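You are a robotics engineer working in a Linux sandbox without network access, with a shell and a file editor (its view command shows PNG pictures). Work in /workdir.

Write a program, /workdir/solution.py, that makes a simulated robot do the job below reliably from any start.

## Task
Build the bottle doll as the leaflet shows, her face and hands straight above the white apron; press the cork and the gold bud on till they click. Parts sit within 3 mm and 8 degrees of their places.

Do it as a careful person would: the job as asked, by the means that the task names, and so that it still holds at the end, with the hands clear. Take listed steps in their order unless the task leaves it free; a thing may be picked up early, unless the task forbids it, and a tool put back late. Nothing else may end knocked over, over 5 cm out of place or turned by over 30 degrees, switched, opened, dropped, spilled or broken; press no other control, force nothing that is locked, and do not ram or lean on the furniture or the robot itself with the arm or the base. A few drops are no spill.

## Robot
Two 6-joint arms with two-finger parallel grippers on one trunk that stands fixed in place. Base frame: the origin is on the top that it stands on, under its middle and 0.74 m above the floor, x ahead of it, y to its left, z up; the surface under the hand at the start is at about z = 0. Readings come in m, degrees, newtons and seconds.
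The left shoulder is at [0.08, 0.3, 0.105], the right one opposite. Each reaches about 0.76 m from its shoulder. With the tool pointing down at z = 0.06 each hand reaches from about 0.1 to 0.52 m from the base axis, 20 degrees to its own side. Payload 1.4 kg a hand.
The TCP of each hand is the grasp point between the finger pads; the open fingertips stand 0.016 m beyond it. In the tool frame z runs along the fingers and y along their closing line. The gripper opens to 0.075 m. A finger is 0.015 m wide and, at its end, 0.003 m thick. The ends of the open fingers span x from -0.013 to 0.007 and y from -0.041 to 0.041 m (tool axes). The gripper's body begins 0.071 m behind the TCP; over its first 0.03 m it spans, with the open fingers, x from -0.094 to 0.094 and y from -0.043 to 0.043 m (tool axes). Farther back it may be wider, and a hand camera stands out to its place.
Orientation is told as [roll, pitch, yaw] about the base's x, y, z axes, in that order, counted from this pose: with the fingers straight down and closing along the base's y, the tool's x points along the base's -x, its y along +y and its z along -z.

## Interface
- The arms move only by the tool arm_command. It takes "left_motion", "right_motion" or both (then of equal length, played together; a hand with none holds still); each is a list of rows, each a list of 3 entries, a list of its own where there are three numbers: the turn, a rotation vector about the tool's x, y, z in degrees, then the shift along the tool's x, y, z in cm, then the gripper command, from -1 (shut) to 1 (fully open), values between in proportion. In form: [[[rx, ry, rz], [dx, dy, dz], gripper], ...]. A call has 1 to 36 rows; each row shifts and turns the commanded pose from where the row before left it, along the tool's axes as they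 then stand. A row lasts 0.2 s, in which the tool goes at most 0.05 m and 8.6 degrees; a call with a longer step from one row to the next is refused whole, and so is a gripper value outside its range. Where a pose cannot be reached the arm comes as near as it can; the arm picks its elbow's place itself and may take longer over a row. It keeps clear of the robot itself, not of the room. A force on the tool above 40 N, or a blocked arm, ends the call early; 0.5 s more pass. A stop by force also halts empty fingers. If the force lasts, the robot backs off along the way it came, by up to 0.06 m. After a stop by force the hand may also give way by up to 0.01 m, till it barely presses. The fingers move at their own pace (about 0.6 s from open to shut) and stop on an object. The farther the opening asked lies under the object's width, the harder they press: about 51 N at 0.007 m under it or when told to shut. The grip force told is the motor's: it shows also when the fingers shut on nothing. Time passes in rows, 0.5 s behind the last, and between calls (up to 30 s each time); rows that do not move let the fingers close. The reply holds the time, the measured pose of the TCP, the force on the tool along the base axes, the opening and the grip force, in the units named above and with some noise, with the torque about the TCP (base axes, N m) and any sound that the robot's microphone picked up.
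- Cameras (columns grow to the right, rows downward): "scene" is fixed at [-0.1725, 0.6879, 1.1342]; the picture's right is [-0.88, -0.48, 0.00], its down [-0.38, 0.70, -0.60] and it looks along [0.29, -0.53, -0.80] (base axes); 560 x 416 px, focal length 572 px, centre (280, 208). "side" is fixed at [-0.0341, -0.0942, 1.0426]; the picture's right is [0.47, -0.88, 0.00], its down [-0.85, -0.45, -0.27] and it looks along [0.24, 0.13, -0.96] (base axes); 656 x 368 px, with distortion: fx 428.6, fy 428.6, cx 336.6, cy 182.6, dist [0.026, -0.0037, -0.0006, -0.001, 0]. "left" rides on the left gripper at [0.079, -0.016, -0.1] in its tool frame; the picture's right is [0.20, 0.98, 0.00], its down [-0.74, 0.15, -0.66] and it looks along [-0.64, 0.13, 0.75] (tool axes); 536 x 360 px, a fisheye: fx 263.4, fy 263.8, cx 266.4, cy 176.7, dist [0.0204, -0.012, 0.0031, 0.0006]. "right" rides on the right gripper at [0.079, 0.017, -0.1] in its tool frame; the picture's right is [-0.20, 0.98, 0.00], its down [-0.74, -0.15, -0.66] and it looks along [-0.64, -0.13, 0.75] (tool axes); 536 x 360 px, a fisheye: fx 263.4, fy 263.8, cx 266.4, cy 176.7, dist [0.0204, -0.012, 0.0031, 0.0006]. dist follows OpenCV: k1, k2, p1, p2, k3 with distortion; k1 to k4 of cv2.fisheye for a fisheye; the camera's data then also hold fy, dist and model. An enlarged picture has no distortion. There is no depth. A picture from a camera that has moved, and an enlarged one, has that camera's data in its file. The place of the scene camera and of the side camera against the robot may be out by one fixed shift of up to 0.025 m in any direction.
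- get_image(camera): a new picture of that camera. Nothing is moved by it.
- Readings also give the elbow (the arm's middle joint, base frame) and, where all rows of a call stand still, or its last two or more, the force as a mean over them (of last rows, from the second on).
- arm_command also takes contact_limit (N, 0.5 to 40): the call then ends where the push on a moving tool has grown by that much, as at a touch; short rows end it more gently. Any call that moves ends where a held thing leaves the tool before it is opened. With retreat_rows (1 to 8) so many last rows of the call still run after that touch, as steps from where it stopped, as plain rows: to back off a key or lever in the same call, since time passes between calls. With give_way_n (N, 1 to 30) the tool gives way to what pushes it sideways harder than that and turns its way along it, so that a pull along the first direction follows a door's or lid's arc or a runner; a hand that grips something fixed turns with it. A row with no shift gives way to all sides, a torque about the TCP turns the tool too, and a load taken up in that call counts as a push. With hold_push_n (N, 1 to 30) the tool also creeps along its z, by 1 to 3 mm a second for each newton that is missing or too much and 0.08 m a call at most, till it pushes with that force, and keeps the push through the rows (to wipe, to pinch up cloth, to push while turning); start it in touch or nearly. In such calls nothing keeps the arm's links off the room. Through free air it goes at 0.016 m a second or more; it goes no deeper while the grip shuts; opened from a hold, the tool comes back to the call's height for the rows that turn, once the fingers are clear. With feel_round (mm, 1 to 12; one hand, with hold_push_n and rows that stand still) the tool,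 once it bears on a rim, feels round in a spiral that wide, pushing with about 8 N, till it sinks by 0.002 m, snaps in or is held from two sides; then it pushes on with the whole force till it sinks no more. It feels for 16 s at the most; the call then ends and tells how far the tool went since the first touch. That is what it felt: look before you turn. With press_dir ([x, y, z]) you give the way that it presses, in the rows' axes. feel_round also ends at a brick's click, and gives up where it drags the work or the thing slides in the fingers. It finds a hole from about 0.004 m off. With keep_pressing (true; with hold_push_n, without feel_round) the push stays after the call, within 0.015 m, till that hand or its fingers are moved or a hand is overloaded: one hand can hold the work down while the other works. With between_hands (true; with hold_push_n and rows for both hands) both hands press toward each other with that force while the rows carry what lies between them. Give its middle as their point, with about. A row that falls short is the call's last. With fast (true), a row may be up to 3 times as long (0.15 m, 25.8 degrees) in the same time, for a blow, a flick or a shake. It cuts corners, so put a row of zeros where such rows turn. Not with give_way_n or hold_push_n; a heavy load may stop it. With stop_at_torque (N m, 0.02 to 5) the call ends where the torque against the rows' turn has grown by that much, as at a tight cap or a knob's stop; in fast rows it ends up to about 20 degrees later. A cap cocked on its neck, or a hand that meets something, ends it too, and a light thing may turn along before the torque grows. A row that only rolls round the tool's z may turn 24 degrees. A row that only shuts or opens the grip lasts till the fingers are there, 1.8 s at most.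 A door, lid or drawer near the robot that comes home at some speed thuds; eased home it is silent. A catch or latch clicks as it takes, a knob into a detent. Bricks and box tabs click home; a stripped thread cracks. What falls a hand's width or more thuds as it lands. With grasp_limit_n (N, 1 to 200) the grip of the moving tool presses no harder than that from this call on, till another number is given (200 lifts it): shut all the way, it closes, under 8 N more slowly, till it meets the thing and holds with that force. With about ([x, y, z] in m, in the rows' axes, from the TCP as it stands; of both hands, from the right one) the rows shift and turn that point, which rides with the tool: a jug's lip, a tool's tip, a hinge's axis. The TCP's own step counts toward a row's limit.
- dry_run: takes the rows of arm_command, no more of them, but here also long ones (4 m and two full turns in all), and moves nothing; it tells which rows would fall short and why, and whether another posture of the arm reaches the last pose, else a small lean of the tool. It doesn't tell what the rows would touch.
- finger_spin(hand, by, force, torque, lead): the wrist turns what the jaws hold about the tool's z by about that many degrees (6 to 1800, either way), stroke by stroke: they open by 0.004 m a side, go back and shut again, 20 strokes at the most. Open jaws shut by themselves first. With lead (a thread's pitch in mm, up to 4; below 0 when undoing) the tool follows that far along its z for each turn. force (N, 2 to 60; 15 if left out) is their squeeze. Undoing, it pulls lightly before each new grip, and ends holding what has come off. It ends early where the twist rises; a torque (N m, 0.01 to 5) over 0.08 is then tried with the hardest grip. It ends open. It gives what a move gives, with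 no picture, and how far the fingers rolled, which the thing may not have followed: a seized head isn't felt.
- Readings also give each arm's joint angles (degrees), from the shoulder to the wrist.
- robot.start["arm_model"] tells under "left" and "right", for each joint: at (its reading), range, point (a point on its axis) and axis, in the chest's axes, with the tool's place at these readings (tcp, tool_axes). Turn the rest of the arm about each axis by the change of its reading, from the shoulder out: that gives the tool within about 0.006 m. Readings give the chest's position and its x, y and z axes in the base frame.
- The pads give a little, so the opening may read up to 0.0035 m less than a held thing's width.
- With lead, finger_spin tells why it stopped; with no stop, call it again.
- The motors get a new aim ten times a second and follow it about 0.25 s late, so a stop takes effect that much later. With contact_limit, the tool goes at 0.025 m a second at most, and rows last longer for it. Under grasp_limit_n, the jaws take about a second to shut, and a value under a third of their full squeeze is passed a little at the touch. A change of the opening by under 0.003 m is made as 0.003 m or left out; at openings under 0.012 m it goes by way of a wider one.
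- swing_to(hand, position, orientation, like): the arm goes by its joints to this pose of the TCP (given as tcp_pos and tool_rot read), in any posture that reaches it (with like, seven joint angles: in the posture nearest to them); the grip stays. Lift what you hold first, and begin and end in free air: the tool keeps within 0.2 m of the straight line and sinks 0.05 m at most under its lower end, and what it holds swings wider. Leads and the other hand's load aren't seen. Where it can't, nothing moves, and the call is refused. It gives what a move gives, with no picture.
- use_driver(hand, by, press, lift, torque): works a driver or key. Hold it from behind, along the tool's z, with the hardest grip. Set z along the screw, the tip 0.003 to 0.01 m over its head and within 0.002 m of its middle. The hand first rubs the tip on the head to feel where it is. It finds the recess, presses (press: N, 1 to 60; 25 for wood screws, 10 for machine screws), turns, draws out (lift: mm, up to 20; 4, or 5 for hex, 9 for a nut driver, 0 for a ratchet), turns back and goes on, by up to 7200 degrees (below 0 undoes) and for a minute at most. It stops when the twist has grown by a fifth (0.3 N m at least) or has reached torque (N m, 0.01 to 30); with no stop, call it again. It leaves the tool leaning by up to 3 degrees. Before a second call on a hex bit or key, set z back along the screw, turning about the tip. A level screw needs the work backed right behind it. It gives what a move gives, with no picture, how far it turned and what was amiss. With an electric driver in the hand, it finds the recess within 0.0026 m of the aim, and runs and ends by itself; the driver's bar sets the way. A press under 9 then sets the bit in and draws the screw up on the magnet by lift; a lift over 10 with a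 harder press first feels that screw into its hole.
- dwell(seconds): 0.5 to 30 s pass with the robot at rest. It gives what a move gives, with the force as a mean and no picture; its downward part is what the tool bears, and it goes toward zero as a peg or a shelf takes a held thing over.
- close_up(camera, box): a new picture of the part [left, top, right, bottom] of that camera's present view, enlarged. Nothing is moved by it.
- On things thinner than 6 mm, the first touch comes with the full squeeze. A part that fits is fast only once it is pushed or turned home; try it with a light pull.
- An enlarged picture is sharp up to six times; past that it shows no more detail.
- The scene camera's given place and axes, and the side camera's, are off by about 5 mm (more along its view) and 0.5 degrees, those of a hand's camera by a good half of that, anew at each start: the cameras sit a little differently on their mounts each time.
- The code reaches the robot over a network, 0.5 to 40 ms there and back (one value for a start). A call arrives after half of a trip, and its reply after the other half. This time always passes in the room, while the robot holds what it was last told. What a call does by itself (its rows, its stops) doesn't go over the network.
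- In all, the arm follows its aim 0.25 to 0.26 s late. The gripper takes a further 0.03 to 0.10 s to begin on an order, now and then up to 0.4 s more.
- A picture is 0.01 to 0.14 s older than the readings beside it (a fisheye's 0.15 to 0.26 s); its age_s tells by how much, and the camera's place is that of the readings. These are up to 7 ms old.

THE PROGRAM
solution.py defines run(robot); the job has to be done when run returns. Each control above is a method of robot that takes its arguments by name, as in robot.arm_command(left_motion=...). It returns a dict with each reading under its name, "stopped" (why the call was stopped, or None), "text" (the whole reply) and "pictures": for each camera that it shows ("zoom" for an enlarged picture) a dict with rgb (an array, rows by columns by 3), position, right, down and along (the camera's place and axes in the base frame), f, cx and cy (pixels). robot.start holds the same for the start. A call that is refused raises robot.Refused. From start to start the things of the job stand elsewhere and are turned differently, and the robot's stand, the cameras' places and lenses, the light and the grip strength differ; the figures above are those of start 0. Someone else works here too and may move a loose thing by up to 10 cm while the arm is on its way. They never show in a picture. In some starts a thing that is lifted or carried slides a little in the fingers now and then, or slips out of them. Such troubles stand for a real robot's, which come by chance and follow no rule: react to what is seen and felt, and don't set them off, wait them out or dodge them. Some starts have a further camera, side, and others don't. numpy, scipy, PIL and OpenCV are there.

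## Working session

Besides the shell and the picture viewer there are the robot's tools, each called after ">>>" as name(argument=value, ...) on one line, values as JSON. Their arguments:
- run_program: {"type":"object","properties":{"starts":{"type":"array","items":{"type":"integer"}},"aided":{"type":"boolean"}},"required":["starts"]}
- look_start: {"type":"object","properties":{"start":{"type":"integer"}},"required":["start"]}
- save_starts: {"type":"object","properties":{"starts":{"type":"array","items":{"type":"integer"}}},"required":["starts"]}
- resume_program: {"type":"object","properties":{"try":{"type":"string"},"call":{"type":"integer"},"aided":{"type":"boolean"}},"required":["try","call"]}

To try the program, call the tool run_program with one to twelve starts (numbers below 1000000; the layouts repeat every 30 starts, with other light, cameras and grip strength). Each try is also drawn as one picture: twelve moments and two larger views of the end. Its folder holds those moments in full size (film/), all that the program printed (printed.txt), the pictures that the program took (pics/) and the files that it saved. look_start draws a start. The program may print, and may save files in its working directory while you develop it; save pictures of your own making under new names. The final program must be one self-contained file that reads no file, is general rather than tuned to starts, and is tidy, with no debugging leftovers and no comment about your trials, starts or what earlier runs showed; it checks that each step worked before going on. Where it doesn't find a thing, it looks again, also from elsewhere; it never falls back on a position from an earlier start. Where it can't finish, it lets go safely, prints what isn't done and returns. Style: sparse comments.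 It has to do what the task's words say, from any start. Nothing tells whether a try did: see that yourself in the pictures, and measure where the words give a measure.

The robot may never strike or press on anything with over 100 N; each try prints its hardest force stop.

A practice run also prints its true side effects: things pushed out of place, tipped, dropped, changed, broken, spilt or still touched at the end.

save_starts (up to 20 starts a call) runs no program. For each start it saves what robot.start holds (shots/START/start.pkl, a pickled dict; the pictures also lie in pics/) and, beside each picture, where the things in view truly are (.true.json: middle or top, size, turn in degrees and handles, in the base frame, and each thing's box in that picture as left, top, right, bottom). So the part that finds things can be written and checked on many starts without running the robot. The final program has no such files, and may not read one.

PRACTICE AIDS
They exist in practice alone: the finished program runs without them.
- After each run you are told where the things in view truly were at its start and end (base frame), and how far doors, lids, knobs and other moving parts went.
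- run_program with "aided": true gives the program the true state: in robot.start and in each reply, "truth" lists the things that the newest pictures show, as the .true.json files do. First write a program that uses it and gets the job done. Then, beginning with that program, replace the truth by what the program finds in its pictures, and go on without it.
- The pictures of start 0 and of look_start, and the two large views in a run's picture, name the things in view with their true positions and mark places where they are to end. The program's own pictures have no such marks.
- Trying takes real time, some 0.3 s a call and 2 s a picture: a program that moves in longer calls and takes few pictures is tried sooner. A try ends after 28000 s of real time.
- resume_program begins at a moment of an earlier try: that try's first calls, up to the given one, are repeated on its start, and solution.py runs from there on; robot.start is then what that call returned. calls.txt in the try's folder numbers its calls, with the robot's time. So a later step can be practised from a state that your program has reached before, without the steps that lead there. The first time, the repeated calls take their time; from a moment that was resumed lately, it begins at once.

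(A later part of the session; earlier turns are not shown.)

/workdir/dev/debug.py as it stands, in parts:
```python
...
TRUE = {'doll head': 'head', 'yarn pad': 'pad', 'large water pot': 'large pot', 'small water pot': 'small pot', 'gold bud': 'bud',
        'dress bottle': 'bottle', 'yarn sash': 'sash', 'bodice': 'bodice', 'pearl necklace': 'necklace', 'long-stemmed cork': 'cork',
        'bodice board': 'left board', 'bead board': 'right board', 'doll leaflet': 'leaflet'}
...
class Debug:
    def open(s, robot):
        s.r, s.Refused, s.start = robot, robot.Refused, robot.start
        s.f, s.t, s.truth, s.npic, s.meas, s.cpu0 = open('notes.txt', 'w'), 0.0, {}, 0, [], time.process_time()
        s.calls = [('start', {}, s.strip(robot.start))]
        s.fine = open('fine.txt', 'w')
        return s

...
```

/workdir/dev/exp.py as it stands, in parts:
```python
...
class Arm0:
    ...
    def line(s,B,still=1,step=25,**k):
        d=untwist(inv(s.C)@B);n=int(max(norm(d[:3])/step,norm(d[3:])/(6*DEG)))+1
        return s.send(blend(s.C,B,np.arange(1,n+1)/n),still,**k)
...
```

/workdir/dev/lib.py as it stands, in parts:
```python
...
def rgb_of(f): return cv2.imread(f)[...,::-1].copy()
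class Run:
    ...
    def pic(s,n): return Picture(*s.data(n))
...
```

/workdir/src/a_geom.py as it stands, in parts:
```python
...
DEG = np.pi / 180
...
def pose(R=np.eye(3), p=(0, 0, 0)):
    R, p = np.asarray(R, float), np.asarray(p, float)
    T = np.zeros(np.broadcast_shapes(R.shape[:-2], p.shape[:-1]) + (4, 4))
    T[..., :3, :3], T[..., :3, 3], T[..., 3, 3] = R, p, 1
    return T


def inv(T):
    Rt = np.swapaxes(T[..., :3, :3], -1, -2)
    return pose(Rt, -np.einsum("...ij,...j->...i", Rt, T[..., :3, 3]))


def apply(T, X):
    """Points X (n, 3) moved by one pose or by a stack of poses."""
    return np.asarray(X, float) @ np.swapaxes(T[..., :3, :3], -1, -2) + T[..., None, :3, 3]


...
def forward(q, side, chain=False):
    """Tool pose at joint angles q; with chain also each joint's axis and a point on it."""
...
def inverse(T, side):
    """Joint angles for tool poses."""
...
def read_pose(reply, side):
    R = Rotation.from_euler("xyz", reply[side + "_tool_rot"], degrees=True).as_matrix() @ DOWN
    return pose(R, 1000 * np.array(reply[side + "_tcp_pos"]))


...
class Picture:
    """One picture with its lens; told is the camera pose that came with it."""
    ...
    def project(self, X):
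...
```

View /tmp/a.png

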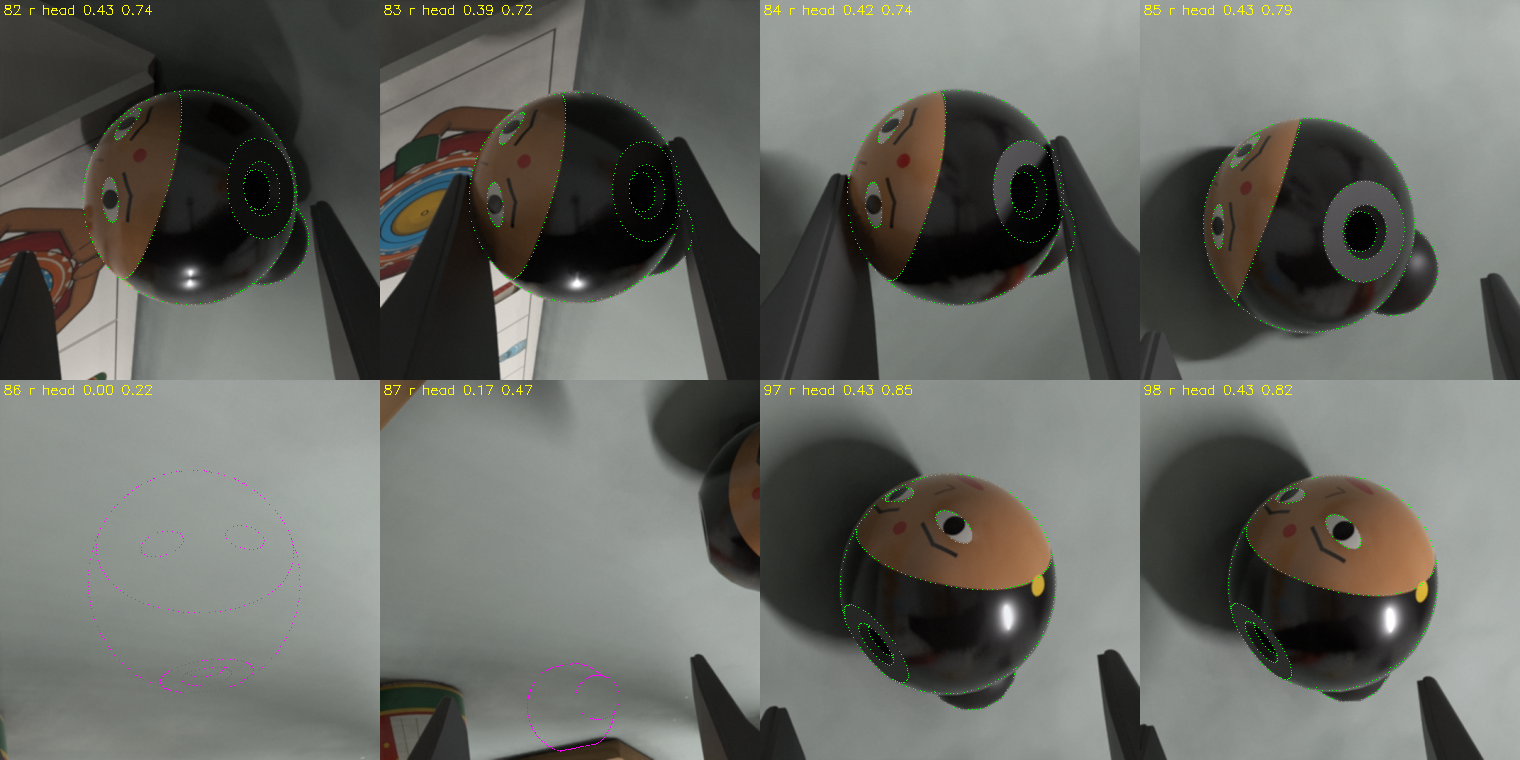

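```bash
cd /workdir; grep -l "leant\|reply:" runs/*/fine.txt; grep -h "reply:" runs/01[3-6]*/fine.txt | cut -c1-200 | head -20; python3 - <<'EOF'
exec(open('/workdir/dev/lib.py').read())
r=Run('runs/016_start95')
for i in list(range(302,318))+list(range(338,352)):
    c=r.calls[i]
    t={TRUE[t['name']]:t for t in c[2].get('truth',[]) if t['name'] in TRUE}
    if c[0]=='arm_command': print(i,list(c[1])[:1],len(list(c[1].values())[0]),t['head']['centre'] if 'head' in t else None,c[2].get('right_tcp_pos'),c[2].get('right_tool_rot'),c[2].get('right_finger_gap'),c[2].get('right_contact_force'),c[2].get('right_elbow'),c[2].get('right_joint angles'),c[2].get('heard'))
print(r.calls[345][2]['text'][:1500])
EOF
```

```text
runs/008_start1/fine.txt
runs/008_start13/fine.txt
runs/008_start16/fine.txt
runs/008_start19/fine.txt
runs/008_start2/fine.txt
runs/008_start20/fine.txt
runs/008_start24/fine.txt
runs/008_start27/fine.txt
runs/008_start3/fine.txt
runs/008_start6/fine.txt
runs/008_start7/fine.txt
runs/008_start8/fine.txt
runs/010_start12/fine.txt
runs/012_start12/fine.txt
runs/012_start29/fine.txt
runs/013_start12/fine.txt
runs/013_start14/fine.txt
runs/013_start29/fine.txt
runs/014_start60/fine.txt
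runs/014_start61/fine.txt
runs/014_start62/fine.txt
runs/014_start63/fine.txt
runs/014_start68/fine.txt
runs/014_start70/fine.txt
runs/014_start71/fine.txt
runs/014_start73/fine.txt
runs/014_start75/fine.txt
runs/014_start76/fine.txt
runs/014_start78/fine.txt
runs/014_start84/fine.txt
runs/015_start106/fine.txt
runs/015_start64/fine.txt
runs/015_start65/fine.txt
runs/015_start66/fine.txt
runs/015_start67/fine.txt
runs/015_start69/fine.txt
runs/015_start72/fine.txt
runs/015_start77/fine.txt
runs/015_start79/fine.txt
runs/015_start80/fine.txt
runs/015_start87/fine.txt
runs/015_start88/fine.txt
runs/016_start102/fine.txt
runs/016_start107/fine.txt
runs/016_start110/fine.txt
runs/016_start111/fine.txt
runs/016_start112/fine.txt
runs/016_start113/fine.txt
runs/016_start115/fine.txt
runs/016_start116/fine.txt
runs/016_start119/fine.txt
runs/016_start95/fine.txt
runs/016_start97/fine.txt
[288 449s c79]   reply: None [('heard', 'snap')]
[461 712s c111]   reply: None [('right hand out of reach, approached as far as the arm can', "row 10 (row 10: the arm would meet the robot's body; short by 0.004 m and 1.0 degrees)")]
[462 713s c111]   reply: None [('right hand out of reach, approached as far as the arm can', "row 1 (row 1: the arm would meet the robot's body; short by 0.006 m and 1.0 degrees)")]
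[463 714s c111]   reply: None [('right hand out of reach, approached as far as the arm can', "row 1 (row 1: the arm would meet the robot's body; short by 0.006 m and 1.0 degrees)")]
[464 716s c112]   reply: None [('right hand out of reach, approached as far as the arm can', "row 1 (row 1: the arm would meet the robot's body; short by 0.006 m and 1.0 degrees)")]
[465 717s c112]   reply: None [('right hand out of reach, approached as far as the arm can', "row 1 (row 1: the arm would meet the robot's body; short by 0.006 m and 1.0 degrees)")]
[466 718s c112]   reply: None [('right hand out of reach, approached as far as the arm can', "row 1 (row 1: the arm would meet the robot's body; short by 0.006 m and 1.0 degrees)")]
[278 432s c77]   reply: None [('heard', 'snap')]
[252 375s c68]   reply: None [('heard', 'snap')]
[435 775s c200]   reply: None [('right hand out of reach, approached as far as the arm can', "row 2 (row 2: the arm would meet the robot's body; short by 0.004 m and 1.0 degrees)")]
[437 777s c200]   reply: None [('right hand out of reach, approached as far as the arm can', "row 1 (row 1: the arm would meet the robot's body; short by 0.007 m and 1.0 degrees)")]
[439 779s c200]   reply: None [('right hand out of reach, approached as far as the arm can', "row 1 (row 1: the arm would meet the robot's body; short by 0.008 m and 1.0 degrees)")]
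[441 781s c200]   reply: None [('right hand out of reach, approached as far as the arm can', "row 1 (row 1: the arm would meet the robot's body; short by 0.009 m and 1.0 degrees)")]
[259 399s c93]   reply: None [('heard', 'snap')]
[344 533s c112]   reply: None [('right hand out of reach, approached as far as the arm can', "row 2 (row 2: the arm would meet the robot's body; short by 0.003 m and 0.0 degrees)")]
[347 539s c113]   reply: None [('right hand out of reach, approached as far as the arm can', "row 2 (row 2: the arm would meet the robot's body; short by 0.006 m and 5.0 degrees)")]
[403 620s c123]   reply: None [('right hand out of reach, approached as far as the arm can', "row 4 (row 4: the arm would meet the robot's body; short by 0.006 m and 0.0 degrees)")]
[561 831s c153]   reply: None [('right hand out of reach, approached as far as the arm can', "row 3 (row 3: the arm would meet the robot's body; short by 0.003 m and 0.0 degrees)")]
[616 923s c170]   reply: None [('right hand out of reach, approached as far as the arm can', "row 3 (row 3: the arm would meet the robot's body; short by 0.003 m and 5.0 degrees)")]
[676 1011s c180]   reply: None [('heard', 'snap')]
303 ['right_motion'] 8 [0.195, -0.083, 0.024] [0.1945, -0.0933, 0.0398] [39.9, 16.8, 25.0] 0.0376 [0.3, 0.8, 0.3] [0.1419, -0.2529, 0.358] [29.7, 16.3, 0.0, 120.3, 56.3, 48.9, 6.0] None
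304 ['right_motion'] 2 [0.193, -0.083, 0.019] [0.1921, -0.0935, 0.0357] [40.0, 17.5, 25.4] 0.0376 [-0.4, -1.1, -1.0] [0.145, -0.251, 0.3571] [30.0, 17.2, 0.0, 120.7, 55.9, 48.8, 5.7] None
305 ['right_motion'] 2 [0.193, -0.081, 0.019] [0.1926, -0.0913, 0.0353] [40.4, 17.3, 25.3] 0.0376 [-0.2, -0.3, 1.8] [0.145, -0.251, 0.3571] [30.1, 17.3, 0.0, 120.7, 55.3, 48.4, 6.1] None
306 ['right_motion'] 2 [0.193, -0.081, 0.019] [0.1929, -0.0916, 0.0355] [40.3, 17.3, 25.2] 0.0376 [1.2, -0.1, 0.6] [0.145, -0.251, 0.3571] [30.0, 17.3, 0.0, 120.7, 55.3, 48.4, 6.2] None
307 ['right_motion'] 3 [0.197, -0.084, 0.018] [0.193, -0.0917, 0.0355] [40.3, 17.3, 25.2] 0.0476 [0.0, 0.5, 0.2] [0.145, -0.251, 0.3571] [30.0, 17.3, 0.0, 120.7, 55.3, 48.4, 6.2] None
308 ['right_motion'] 5 [0.197, -0.083, 0.018] [0.194, -0.093, 0.0385] [40.4, 17.7, 25.2] 0.0476 [-1.4, 0.5, 0.0] [0.145, -0.251, 0.3571] [29.6, 17.3, 0.0, 120.0, 56.7, 48.4, 5.7] None
309 ['right_motion'] 7 [0.198, -0.084, 0.018] [0.204, -0.1018, 0.05] [40.6, 17.6, 25.1] 0.0476 [-0.6, 0.0, -0.9] [0.1482, -0.2549, 0.3572] [27.1, 17.3, 0.0, 117.2, 61.5, 48.8, 2.5] None
310 ['right_motion'] 6 [0.198, -0.084, 0.018] [0.2168, -0.1161, 0.0707] [40.2, 17.1, 24.9] 0.0476 [-1.1, 1.4, -0.7] [0.1469, -0.262, 0.358] [23.7, 16.4, 0.0, 112.9, 68.8, 50.2, -1.5] None
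312 ['right_motion'] 3 [0.198, -0.084, 0.018] [0.2168, -0.1163, 0.0708] [39.9, 17.1, 24.8] 0.0604 [0.5, 0.7, -0.5] [0.1461, -0.262, 0.358] [23.7, 16.3, 0.0, 112.9, 68.8, 50.4, -1.4] None
313 ['right_motion'] 9 [0.198, -0.084, 0.018] [0.2509, -0.0935, 0.2146] [54.4, -30.3, 21.8] 0.0604 [1.4, 0.5, -0.3] [0.022, -0.3129, 0.3619] [18.4, -13.1, 0.0, 111.3, 55.9, 34.0, -5.2] None
314 ['right_motion'] 10 [0.133, -0.112, 0.017] [0.1871, -0.1264, 0.0728] [4.2, -38.9, 78.2] 0.0604 [-2.8, 1.0, -0.7] [-0.0368, -0.3791, 0.326] [39.4, -33.3, 0.0, 144.4, 39.3, 63.2, -33.1] None
317 ['right_motion'] 2 [0.133, -0.112, 0.017] [0.1865, -0.1258, 0.0725] [4.2, -38.9, 78.4] 0.0604 [0.6, -0.1, 1.9] [-0.036, -0.38, 0.3261] [39.7, -33.4, 0.0, 144.4, 39.3, 63.3, -33.1] None
338 ['right_motion'] 13 [0.133, -0.112, 0.017] [0.1107, -0.1316, 0.1158] [2.6, -8.8, 15.3] 0.0 [1.9, 0.0, -0.2] [0.0281, -0.3749, 0.3489] [67.2, -22.6, 0.0, 123.8, 71.3, 95.3, 51.3] None
340 ['right_motion'] 3 [0.133, -0.112, 0.017] [0.1107, -0.1324, 0.1157] [2.3, -8.7, 15.4] 0.0468 [0.7, -0.6, -0.3] [0.0281, -0.3749, 0.3489] [67.1, -22.5, 0.0, 123.8, 71.5, 95.4, 51.2] None
341 ['right_motion'] 14 [0.133, -0.112, 0.017] [0.1648, -0.1204, 0.0684] [39.5, 7.0, 77.8] 0.0468 [-2.0, -0.6, -0.6] [0.1401, -0.2219, 0.352] [44.3, 20.4, 0.0, 106.1, 82.8, 61.4, -38.6] None
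343 ['right_motion'] 7 [0.133, -0.112, 0.017] [0.1624, -0.1099, 0.0509] [36.5, 2.9, 76.3] 0.0468 [2.6, -0.5, 3.1] [0.1308, -0.2281, 0.3559] [45.7, 17.9, 0.0, 110.6, 74.2, 60.6, -35.6] None
345 ['right_motion'] 6 [0.127, -0.121, 0.017] [0.1375, -0.1152, 0.0341] [38.2, 4.9, 77.0] 0.0468 [-2.2, -2.0, 1.6] [0.126, -0.2248, 0.357] [48.6, 17.7, 0.0, 116.7, 69.9, 59.2, -33.4] None
346 ['right_motion'] 3 [0.127, -0.121, 0.017] [0.1373, -0.115, 0.0342] [38.3, 5.3, 76.9] 0.0468 [2.3, 0.6, 4.1] [0.127, -0.2239, 0.3561] [48.6, 18.0, 0.0, 116.5, 70.1, 59.2, -33.3] None
347 ['right_motion'] 3 [0.117, -0.157, 0.021] [0.1314, -0.1197, 0.0323] [39.2, 7.3, 77.1] 0.0 [1.4, 0.3, 0.8] [0.129, -0.221, 0.3551] [49.0, 18.8, 0.0, 117.1, 70.7, 59.3, -32.9] None
348 ['right_motion'] 3 [0.117, -0.157, 0.021] [0.1292, -0.1191, 0.0347] [40.0, 7.5, 76.8] 0.0464 [-0.9, -0.6, 2.6] [0.129, -0.221, 0.3551] [49.0, 18.8, 0.0, 117.1, 71.2, 58.5, -32.8] None
349 ['right_motion'] 10 [0.117, -0.157, 0.021] [0.1625, -0.1197, 0.0688] [39.0, 6.9, 76.9] 0.0466 [-2.0, -0.9, -1.5] [0.137, -0.2238, 0.3539] [44.5, 19.4, 0.0, 107.0, 81.9, 61.2, -37.4] None
350 ['right_motion'] 3 [0.117, -0.157, 0.021] [0.163, -0.1198, 0.0688] [39.0, 6.9, 76.8] 0.0526 [-1.2, 0.1, -1.1] [0.137, -0.2238, 0.3539] [44.4, 19.5, 0.0, 106.9, 81.9, 61.2, -37.4] None
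351 ['right_motion'] 15 [0.117, -0.157, 0.021] [0.2829, -0.089, 0.2226] [45.7, -10.5, -13.3] 0.0526 [0.1, 0.9, 0.3] [0.0068, -0.322, 0.3571] [22.5, -17.1, 0.0, 110.3, 49.6, 59.6, 41.8] None
t: 576.5
left_tcp_pos: [0.322, 0.3838, 0.2488]
left_tool_rot: [-0.9, -32.7, 2.1]
left_contact_force: [0.2, 0.1, 0.7]
left_ft_torque: [0.0, -0.01, 0.01]
left_finger_gap: 0.0
left_gripper_force: 43.7
left_joint angles: [-21.9, -12.6, 0.0, 89.6, 72.2, 78.6, -16.9]
left_elbow: [0.0251, 0.2862, 0.3631]
right_tcp_pos: [0.1375, -0.1152, 0.0341]
right_tool_rot: [38.2, 4.9, 77.0]
right_contact_force: [-2.2, -2.0, 1.6]
right_ft_torque: [0.08, -0.07, -0.01]
right_finger_gap: 0.0468
right_gripper_force: 0.2
right_joint angles: [48.6, 17.7, 0.0, 116.7, 69.9, 59.2, -33.4]
right_elbow: [0.126, -0.2248, 0.357]
right joints allow a turn about the tool's z of: [160.0, -80.0]
the right forearm leant on something, up to 11 N
chest position: [0.0001, -0.0003, 0.1049]
chest axes: [[1.0, 0.0, 0.0], [0.0, 1.0, 0.0], [0.0, 0.0, 1.0]]
```

```bash
cd /workdir; grep -l "leant" runs/*/fine.txt; grep -h "leant" runs/*/fine.txt | head; python3 - <<'EOF'
exec(open('/workdir/dev/lib.py').read())
r=Run('runs/016_start95')
for i in (341,343,345,347,349):
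    T=read_pose(r.calls[i][2],'right');q=inverse(T,'right');P=forward(q,'right',True)[2]
    print(i,q/DEG);print(P.round()); print('cam',apply(T,[[79,17,-100],[100,0,-128],[94,0,-85],[-94,0,-85]]).round())
EOF
sed -n 115,185p src/a_geom.py; sed -n 343,347p runs/016_start95/calls.txt | cut -c1-200
```

```text
runs/016_start95/fine.txt
[343 574s c164]   reply: None [('the right forearm leant on something, up to 7 N', '')]
[345 576s c165]   reply: None [('the right forearm leant on something, up to 11 N', '')]
341 [ 44.28  20.38 106.16  82.76  28.58 -38.62]
[[  60. -300.  105.]
 [  74. -286.  105.]
 [ 140. -222.  353.]
 [ 307.  -60.  255.]
 [ 281.  -85.  190.]
 [ 281.  -85.  190.]]
cam [[ 200. -197.  165.]
 [ 226. -223.  179.]
 [ 200. -215.  145.]
 [ 239.  -33.  122.]]
343 [ 45.73  17.94 110.64  74.23  29.44 -35.68]
[[  60. -300.  105.]
 [  74. -286.  105.]
 [ 131. -227.  356.]
 [ 291.  -64.  250.]
 [ 271.  -84.  182.]
 [ 271.  -84.  182.]]
cam [[ 189. -193.  145.]
 [ 214. -220.  159.]
 [ 190. -210.  124.]
 [ 235.  -27.  114.]]
345 [ 48.55  17.77 116.62  69.91  30.78 -33.53]
[[  60. -300.  105.]
 [  73. -285.  105.]
 [ 127. -225.  357.]
 [ 270.  -62.  228.]
 [ 250.  -85.  161.]
 [ 250.  -85.  161.]]
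cam [[ 169. -195.  130.]
 [ 194. -222.  143.]
 [ 169. -213.  109.]
 [ 211.  -30.   93.]]
347 [ 48.99  18.78 117.16  70.65  30.74 -32.94]
[[  60. -300.  105.]
 [  73. -285.  105.]
 [ 129. -221.  355.]
 [ 269.  -60.  221.]
 [ 247.  -85.  155.]
 [ 247.  -85.  155.]]
cam [[ 165. -196.  130.]
 [ 191. -222.  143.]
 [ 165. -214.  110.]
 [ 206.  -33.   86.]]
349 [ 44.52  19.44 106.96  81.93  28.78 -37.34]
[[  60. -300.  105.]
 [  74. -286.  105.]
 [ 137. -224.  354.]
 [ 303.  -61.  257.]
 [ 278.  -86.  192.]
 [ 278.  -86.  192.]]
cam [[ 196. -197.  166.]
 [ 221. -223.  180.]
 [ 195. -215.  146.]
 [ 238.  -33.  123.]]
JOINT_LOW = np.array([-140, -88, 2, -88, -88, -118]) * DEG
JOINT_HIGH = np.array([140, 118, 175, 88, 88, 118]) * DEG
STIFFNESS = np.array([80, 80, 80, 10, 10, 10]) * 1000.0


def foot_of(side):
    return np.array([60.0, 300.0 * SIDE[side], 105.1])


def forward(q, side, chain=False):
    """Tool pose at joint angles q; with chain also each joint's axis and a point on it."""
    q = np.asarray(q, float)
    a, b, c, d, e, f = np.moveaxis(q, -1, 0)
    out = np.stack([np.cos(a), np.sin(a), 0 * a], -1)
    across = np.cross(EZ, out)

    def link(angle):
        return np.sin(angle)[..., None] * out + np.cos(angle)[..., None] * EZ

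    foot = foot_of(side) + 0 * out
    shoulder = foot + 20 * out
    elbow = shoulder + UPPER_ARM * link(b)
    knuckle = elbow + FOREARM * link(b + c - FOREARM_BEND)
    wrist = knuckle + WRIST * link(b + c + d)
    z = np.cos(e)[..., None] * link(b + c + d) + np.sin(e)[..., None] * across
    x0 = link(b + c + d + np.pi / 2)
    x = np.cos(f)[..., None] * x0 + np.sin(f)[..., None] * np.cross(z, x0)
    R = np.stack([x, np.cross(z, x), z], -1)
    T = pose(R, wrist + R @ WRIST_TO_TCP)
    if not chain:
        return T
    axes = np.stack([EZ + 0 * out, across, across, across, -x0, z], -2)
    return T, axes, np.stack([foot, shoulder, elbow, knuckle, wrist, wrist], -2)


def inverse(T, side):
    """Joint angles for tool poses."""
    x, z = T[..., :3, 0], T[..., :3, 2]
    w = T[..., :3, 3] - T[..., :3, :3] @ WRIST_TO_TCP - foot_of(side)
    a = bearing(w)
    out = np.stack([np.cos(a), np.sin(a), 0 * a], -1)
    pitch = np.arctan2(np.sum(z * out, -1), z[..., 2]) % (2 * np.pi)
    r = np.hypot(w[..., 0], w[..., 1]) - 20 - WRIST * np.sin(pitch)
    h = w[..., 2] - WRIST * np.cos(pitch)
    cos = (r * r + h * h - UPPER_ARM ** 2 - FOREARM ** 2) / (2 * UPPER_ARM * FOREARM)
    bend = np.arccos(np.clip(cos, -1, 1))
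    b = np.arctan2(r, h) - np.arctan2(FOREARM * np.sin(bend), UPPER_ARM + FOREARM * np.cos(bend))
    c = bend + FOREARM_BEND
    e = np.arcsin(np.clip(np.sum(z * np.cross(EZ, out), -1), -1, 1))
    x0 = np.cos(pitch)[..., None] * out - np.sin(pitch)[..., None] * EZ
    f = np.arctan2(np.sum(x * np.cross(z, x0), -1), np.sum(x * x0, -1))
    return np.stack([a, b, c, pitch - b - c, e, f], -1)


def slack_of(q):
    """How far each posture is from a joint limit, a stretched elbow or a wrist in line."""
    slack = np.minimum(q - JOINT_LOW, JOINT_HIGH - q).min(-1)
    return np.minimum(np.minimum(slack, q[..., 2] - FOREARM_BEND - 20 * DEG), 0.5 * (76 * DEG - np.abs(q[..., 4])))


def pushing(q, side, force):
    """The joint angles to ask for so that the soft joints stay at q and the tool exerts the force."""
    T, axes, points = forward(q, side, True)
    return q + np.sum(np.cross(axes, T[..., None, :3, 3] - points) * np.asarray(force)[..., None, :], -1) / STIFFNESS


def read_pose(reply, side):
    R = Rotation.from_euler("xyz", reply[side + "_tool_rot"], degrees=True).as_matrix() @ DOWN
    return pose(R, 1000 * np.array(reply[side + "_tcp_pos"]))


343 574.2 s arm_command
344 574.2 s close_up
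345 576.5 s arm_command
346 577.6 s arm_command
347 579.2 s arm_command
```

```bash
cd /workdir; cp solution.py /tmp/solution_016.py; cat > solution.py <<'EOF'
def run(robot):
    print(robot.start["text"])
    robot.get_image(camera="scene")
    robot.get_image(camera="left")
    robot.close_up(camera="scene", box=[230, 60, 430, 260])
    try:
        robot.get_image(camera="side")
    except Exception as e:
        print(e)
EOF
```

```text
(no output)
```

>>> resume_program(try="016_start95", call=343, aided=true)

```text
start 95: the program ran to its end; ended at 574 s after 4 calls; force stops 0; side effects: doll necklace is still touched; picture: runs/017_start95/film.png
truly, at the start (base frame, m): dress bottle middle [0.284, -0.019, 0.065], turned -69.0 degrees; yarn sash middle [0.275, 0.336, 0.023], turned 95.0 degrees; bodice middle [0.298, 0.251, 0.032], turned -60.0 degrees; pearl necklace middle [0.369, 0.345, 0.023], turned 95.0 degrees; doll head middle [0.475, -0.145, 0.017], turned 140.0 degrees; yarn pad middle [0.273, -0.291, 0.022], turned 3.0 degrees; large water pot middle [0.399, -0.286, 0.032], turned -74.0 degrees; small water pot middle [0.288, -0.173, 0.029], turned -113.0 degrees; long-stemmed cork middle [0.412, 0.258, 0.066], turned 95.0 degrees; gold bud middle [0.295, -0.244, 0.029], turned 116.0 degrees; bodice board middle [0.343, 0.297, 0.009], turned -85.0 degrees; bead board middle [0.299, -0.242, 0.014], turned -64.0 degrees; doll leaflet middle [0.605, 0.042, 0.133], turned -94.0 degrees; yellow t-shirt middle [0.533, 0.619, 0.032], its own corners (two of the hem, then the upper outer ends) [[0.454, 0.615, 0.001], [0.526, 0.623, 0.001], [0.582, 0.521, 0.001], [0.478, 0.696, 0.001]], the middle of its top edge [0.617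, 0.596, 0.005], 21% lying open
truly, at the end (base frame, m): dress bottle middle [0.306, 0.004, 0.066], turned -49.0 degrees; yarn sash middle [0.305, 0.005, 0.086], turned 61.0 degrees; bodice middle [0.301, 0.003, 0.106], turned -48.0 degrees; pearl necklace middle [0.303, 0.007, 0.126], turned 36.0 degrees; doll head middle [0.133, -0.112, 0.017], turned -90.0 degrees; yarn pad middle [0.273, -0.291, 0.022], turned 3.0 degrees; large water pot middle [0.399, -0.286, 0.032], turned -74.0 degrees; small water pot middle [0.288, -0.173, 0.029], turned -113.0 degrees; long-stemmed cork middle [0.302, 0.009, 0.179], turned 25.0 degrees; bead board middle [0.299, -0.242, 0.014], turned -64.0 degrees; bodice board middle [0.343, 0.297, 0.009], turned -85.0 degrees; yellow t-shirt middle [0.533, 0.619, 0.032], its own corners (two of the hem, then the upper outer ends) [[0.454, 0.615, 0.001], [0.526, 0.623, 0.001], [0.582, 0.521, 0.001], [0.478, 0.696, 0.001]], the middle of its top edge [0.617, 0.596, 0.005], 21% lying open
t: 574.2
left_tcp_pos: [0.3221, 0.3837, 0.2487]
left_tool_rot: [-0.9, -32.7, 2.1]
left_contact_force: [0.4, 0.7, 0.5]
left_ft_torque: [0.0, -0.02, 0.02]
left_finger_gap: 0.0
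left_gripper_force: 44.0
left_joint angles: [-21.9, -12.6, 0.0, 89.6, 72.2, 78.6, -16.9]
left_elbow: [0.0251, 0.2861, 0.3631]
right_tcp_pos: [0.1624, -0.1098, 0.051]
right_tool_rot: [36.5, 2.9, 76.3]
right_contact_force: [1.5, -0.8, 2.5]
right_ft_torque: [0.09, -0.12, 0.02]
right_finger_gap: 0.0468
right_gripper_force: 0.1
right_joint angles: [45.7, 17.9, 0.0, 110.6, 74.2, 60.6, -35.6]
right_elbow: [0.1312, -0.2279, 0.356]
right joints allow a turn about the tool's z of: [160.0, -80.0]
the right forearm leant on something, up to 7 N
chest position: [0.0001, -0.0003, 0.1049]
chest axes: [[1.0, 0.0, 0.0001], [0.0, 1.0, 0.0], [-0.0001, 0.0, 1.0]]
```

```bash
cd /workdir; cp /tmp/solution_016.py solution.py; ls runs/017_start95/pics; python3 - <<'EOF'
import cv2,glob,numpy as np
fs=sorted(glob.glob('/workdir/runs/017_start95/pics/*.png'))
ims=[cv2.imread(f) for f in fs if '000_' not in f]
ims=[cv2.resize(i,(int(i.shape[1]*560/i.shape[0]),560)) for i in ims]
w=max(sum(i.shape[1] for i in ims[k:k+2]) for k in (0,2))
rows=[np.hstack(ims[k:k+2]) for k in range(0,len(ims),2)]
cv2.imwrite('/tmp/a.png',np.vstack([np.pad(r,((0,0),(0,w-r.shape[1]),(0,0))) for r in rows]))
EOF
```

```text
387_scene.json
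387_scene.png
388_left.json
388_left.png
389_zoom.json
389_zoom.png
390_side.json
390_side.png
```

View /tmp/a.png

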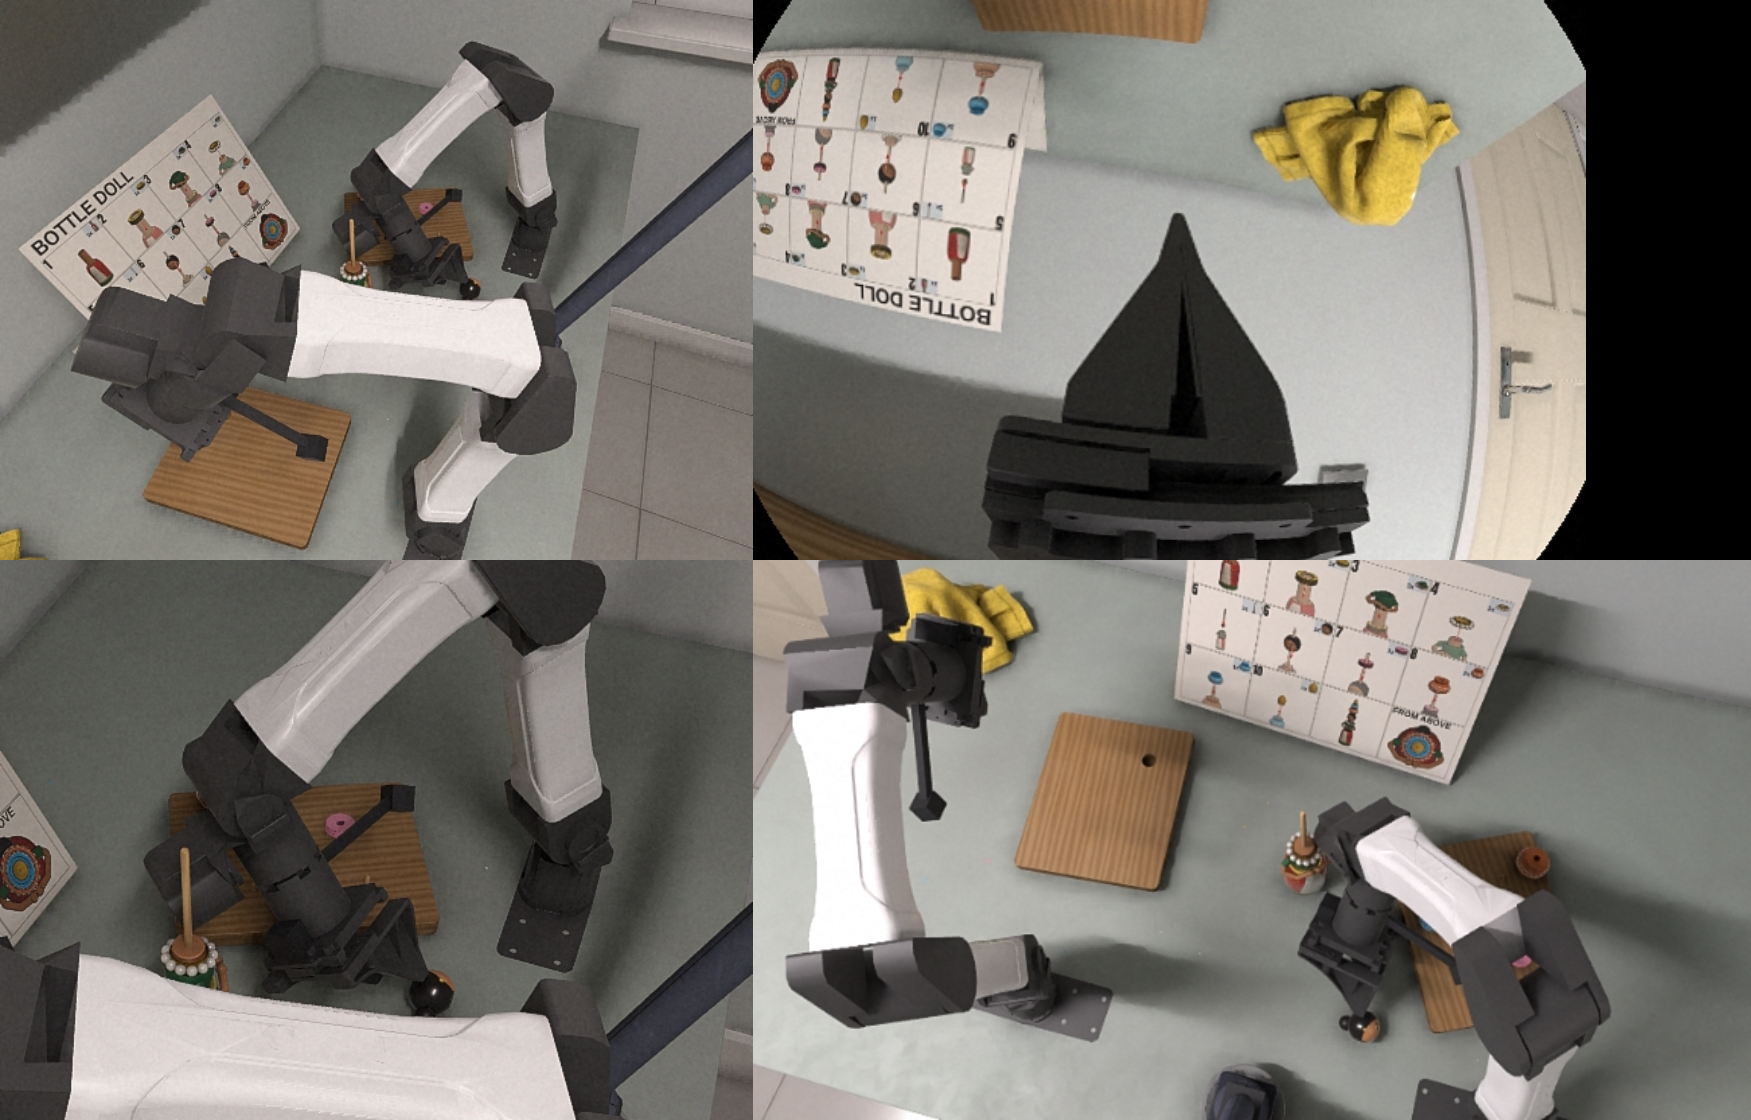

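```bash
cd /workdir; cat > dev/block.py <<'EOF'
exec(open('/workdir/dev/lib.py').read())
import itertools
Q={'right':[45.7,17.9,110.6,74.2,90-60.6,-35.6],'left':[-21.9,-12.6,89.6,72.2,90-78.6,-16.9]}
ext=eval(sys.argv[1])
out=[]
for f,crop in (('389_zoom',None),('387_scene',(40,170,260,390)),('390_side',(330,130,490,290)),('390_side',(0,0,200,200))):
    d=json.load(open(f'runs/017_start95/pics/{f}.json'));d['rgb']=rgb_of(f'runs/017_start95/pics/{f}.png')
    im=d['rgb'][...,::-1].copy();pic=Picture(d,'scene')
    C=pose(np.array([d['right'],d['down'],d['along']]).T,1000*np.array(d['position']))
    x0,y0,x1,y1=crop or (0,0,im.shape[1],im.shape[0]);s=700/(y1-y0)
    im=cv2.resize(im[y0:y1,x0:x1],None,fx=s,fy=s,interpolation=cv2.INTER_CUBIC);im=(255*(im/255.)**.6).astype(np.uint8)
    P=lambda X:[tuple(((p-[x0,y0])*s).astype(int).tolist()) for p in pic.project(apply(inv(C),X))]
    for side,q in Q.items():
        T,ax,pts=forward(np.array(q)*DEG,side,True)
        F=pose(np.array([ax[4],ax[3],np.cross(ax[4],ax[3])]).T,pts[4])
        V=np.array(list(itertools.product(*ext)),float);uv=P(apply(F,V))
        for i,j in itertools.combinations(range(8),2):
            if (V[i]!=V[j]).sum()==1: cv2.line(im,uv[i],uv[j],(0,255,0),1)
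        for p in P(np.vstack([pts,T[:3,3]])): cv2.circle(im,p,4,(0,0,255),-1)
    out.append(cv2.resize(im,(700,700)))
cv2.imwrite('/tmp/a.png',np.vstack([np.hstack(out[:2]),np.hstack(out[2:])]))
EOF
python3 dev/block.py "[(35,100),(-30,30),(-30,30)]"
```

```text
(no output)
```

View /tmp/a.png

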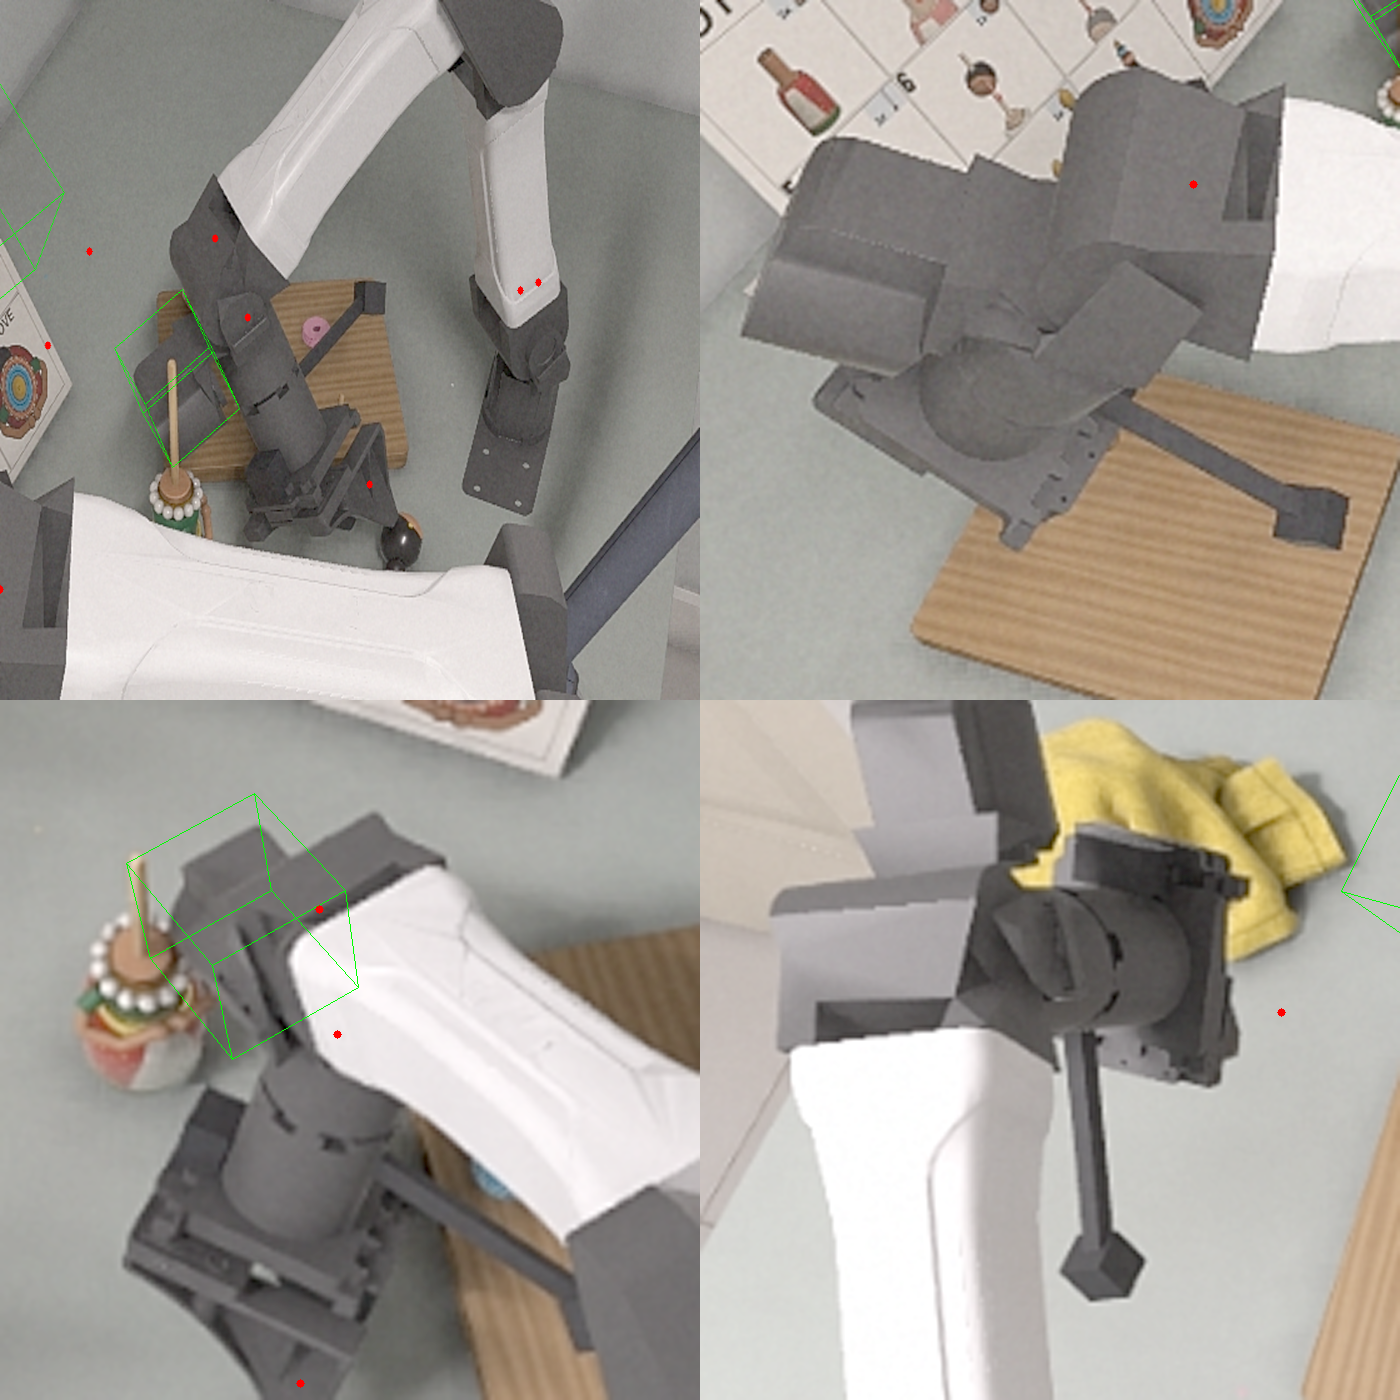

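```bash
cd /workdir; grep -h "identify bud" runs/01[456]*/fine.txt | cut -c1-140 | awk '$2+0<200' | cut -d' ' -f4- | head -40; grep -A1 -m1 "identify bud" runs/016_start97/fine.txt runs/015_start66/fine.txt | grep see | cut -c1-150
```

```text
identify bud [(0.72, 0.62, 6), (0.7, 0.61, 6), (0.7, 0.62, 6), (0.69, 0.61, 6), (0.5, 0.45, 86), (0.49, 0.43, 85)]
identify bud [(0.68, 0.59, 7), (0.66, 0.58, 6), (0.59, 0.59, 11), (0.49, 0.44, 89), (0.49, 0.45, 90), (0.47, 0.44, 88)]
identify bud [(0.67, 0.6, 6), (0.66, 0.61, 6), (0.65, 0.6, 6), (0.64, 0.6, 6), (0.47, 0.42, 94), (0.35, 0.41, 85)]
identify bud [(0.65, 0.52, 5), (0.64, 0.52, 5), (0.64, 0.53, 5), (0.52, 0.46, 9), (0.5, 0.48, 9), (0.48, 0.43, 84)]
identify bud [(0.73, 0.62, 5), (0.72, 0.62, 5), (0.71, 0.62, 5), (0.54, 0.5, 84), (0.51, 0.47, 84), (0.48, 0.47, 84)]
identify bud [(0.76, 0.62, 5), (0.74, 0.62, 5), (0.74, 0.63, 5), (0.73, 0.62, 5), (0.72, 0.63, 5), (0.63, 0.59, 74)]
identify bud [(0.71, 0.62, 6), (0.67, 0.58, 6), (0.48, 0.52, 10), (0.46, 0.51, 10), (0.45, 0.52, 79), (0.44, 0.5, 10)]
identify bud [(0.72, 0.62, 5), (0.71, 0.62, 5), (0.69, 0.61, 5), (0.68, 0.61, 5), (0.49, 0.47, 84), (0.47, 0.47, 84)]
identify bud [(0.62, 0.56, 7), (0.59, 0.51, 6), (0.55, 0.48, 5), (0.42, 0.37, 93), (0.38, 0.37, 93), (0.36, 0.36, 96)]
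identify bud [(0.77, 0.65, 5), (0.76, 0.65, 5), (0.74, 0.64, 5), (0.5, 0.47, 84), (0.5, 0.46, 84), (0.49, 0.47, 84)]
identify bud [(0.73, 0.63, 5), (0.72, 0.63, 5), (0.7, 0.63, 5), (0.69, 0.63, 5), (0.69, 0.63, 5), (0.45, 0.44, 85)]
identify bud [(0.76, 0.63, 5), (0.74, 0.63, 5), (0.74, 0.63, 5), (0.51, 0.47, 83), (0.48, 0.44, 83), (0.45, 0.44, 83)]
identify bud [(0.72, 0.61, 1), (0.71, 0.61, 1), (0.71, 0.61, 1), (0.71, 0.61, 1), (0.71, 0.61, 1), (0.71, 0.61, 1)]
identify bud [(0.7, 0.59, 1), (0.7, 0.59, 1), (0.69, 0.59, 1), (0.69, 0.59, 1), (0.69, 0.59, 1), (0.68, 0.59, 1)]
identify bud [(0.81, 0.67, 1), (0.81, 0.67, 1), (0.8, 0.67, 1), (0.8, 0.67, 1), (0.79, 0.67, 1), (0.79, 0.67, 1)]
identify bud [(0.55, 0.5, 88), (0.52, 0.4, 92), (0.52, 0.44, 1), (0.51, 0.4, 92), (0.49, 0.39, 92), (0.48, 0.4, 92)]
identify bud [(-0.35, 0.02, 44), (-0.37, 0.03, 161), (-0.38, 0.04, 161), (-0.38, 0.03, 162), (-0.4, 0.03, 50), (-0.4, 0.03, 14
identify bud [(0.22, 0.22, 146), (0.21, 0.22, 149), (0.19, 0.2, 146), (0.19, 0.19, 146), (0.19, 0.19, 147), (0.16, 0.12, 89)]
identify bud [(0.59, 0.47, 3), (0.59, 0.46, 4), (0.58, 0.46, 4), (0.58, 0.45, 4), (0.58, 0.45, 4), (0.58, 0.46, 4)]
identify bud [(0.75, 0.67, 1), (0.75, 0.66, 1), (0.74, 0.67, 1), (0.74, 0.67, 1), (0.74, 0.67, 1), (0.73, 0.66, 1)]
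identify bud [(0.73, 0.61, 1), (0.73, 0.61, 1), (0.72, 0.61, 1), (0.72, 0.61, 1), (0.72, 0.61, 1), (0.72, 0.61, 1)]
identify bud [(0.74, 0.65, 1), (0.74, 0.65, 1), (0.73, 0.65, 1), (0.73, 0.65, 1), (0.73, 0.65, 1), (0.72, 0.64, 1)]
identify bud [(0.74, 0.63, 1), (0.73, 0.63, 0), (0.73, 0.63, 0), (0.71, 0.62, 1), (0.71, 0.62, 1), (0.61, 0.6, 0)]
identify bud [(0.74, 0.61, 1), (0.74, 0.61, 1), (0.73, 0.61, 1), (0.73, 0.61, 1), (0.73, 0.61, 1), (0.72, 0.61, 1)]
identify bud [(0.68, 0.58, 1), (0.67, 0.58, 1), (0.67, 0.58, 1), (0.66, 0.58, 1), (0.66, 0.58, 1), (0.66, 0.58, 1)]
identify bud [(0.65, 0.55, 2), (0.65, 0.55, 2), (0.64, 0.55, 2), (0.64, 0.55, 2), (0.64, 0.55, 2), (0.64, 0.55, 2)]
identify bud [(0.73, 0.62, 0), (0.73, 0.62, 0), (0.73, 0.62, 0), (0.73, 0.61, 0), (0.73, 0.62, 0), (0.72, 0.61, 0)]
identify bud [(0.78, 0.68, 1), (0.77, 0.67, 1), (0.77, 0.67, 1), (0.77, 0.67, 1), (0.77, 0.67, 1), (0.77, 0.67, 1)]
identify bud [(0.53, 0.52, 0), (0.53, 0.52, 0), (0.52, 0.51, 1), (0.52, 0.52, 0), (0.52, 0.52, 0), (0.52, 0.51, 0)]
identify bud [(0.63, 0.52, 3), (0.63, 0.44, 86), (0.63, 0.52, 3), (0.63, 0.42, 86), (0.62, 0.51, 3), (0.61, 0.41, 86)]
identify bud [(0.72, 0.6, 1), (0.72, 0.6, 1), (0.71, 0.59, 1), (0.71, 0.59, 1), (0.71, 0.58, 1), (0.71, 0.6, 1)]
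identify bud [(0.73, 0.62, 1), (0.73, 0.62, 1), (0.72, 0.61, 1), (0.72, 0.61, 1), (0.72, 0.62, 1), (0.72, 0.62, 1)]
identify bud [(0.73, 0.61, 0), (0.73, 0.61, 0), (0.72, 0.61, 0), (0.72, 0.61, 0), (0.72, 0.61, 0), (0.72, 0.6, 0)]
identify bud [(0.73, 0.61, 1), (0.73, 0.61, 1), (0.72, 0.6, 1), (0.72, 0.6, 1), (0.71, 0.6, 1), (0.71, 0.6, 1)]
identify bud [(0.75, 0.63, 1), (0.75, 0.63, 1), (0.74, 0.62, 1), (0.74, 0.63, 1), (0.73, 0.62, 1), (0.73, 0.62, 1)]
identify bud [(0.7, 0.57, 1), (0.69, 0.57, 1), (0.69, 0.57, 1), (0.69, 0.56, 1), (0.69, 0.57, 1), (0.68, 0.57, 1)]
identify bud [(0.58, 0.47, 85), (0.58, 0.47, 85), (0.56, 0.47, 84), (0.55, 0.45, 86), (0.54, 0.45, 85), (0.54, 0.45, 85)]
runs/016_start97/fine.txt-[53 134s c65]    see p22 r bud sc 0.47 n 140 pt 0.84 su -2.0 d 0.0 0.0 off[-5.   1.5 -1.4] tilt 84.5/0
runs/015_start66/fine.txt-[52 122s c54]    see p22 r bud sc 0.50 n 127 pt 0.81 su -2.0 d 0.0 0.0 off[-3.7  7.1 -3.3] tilt 88.5/0
```

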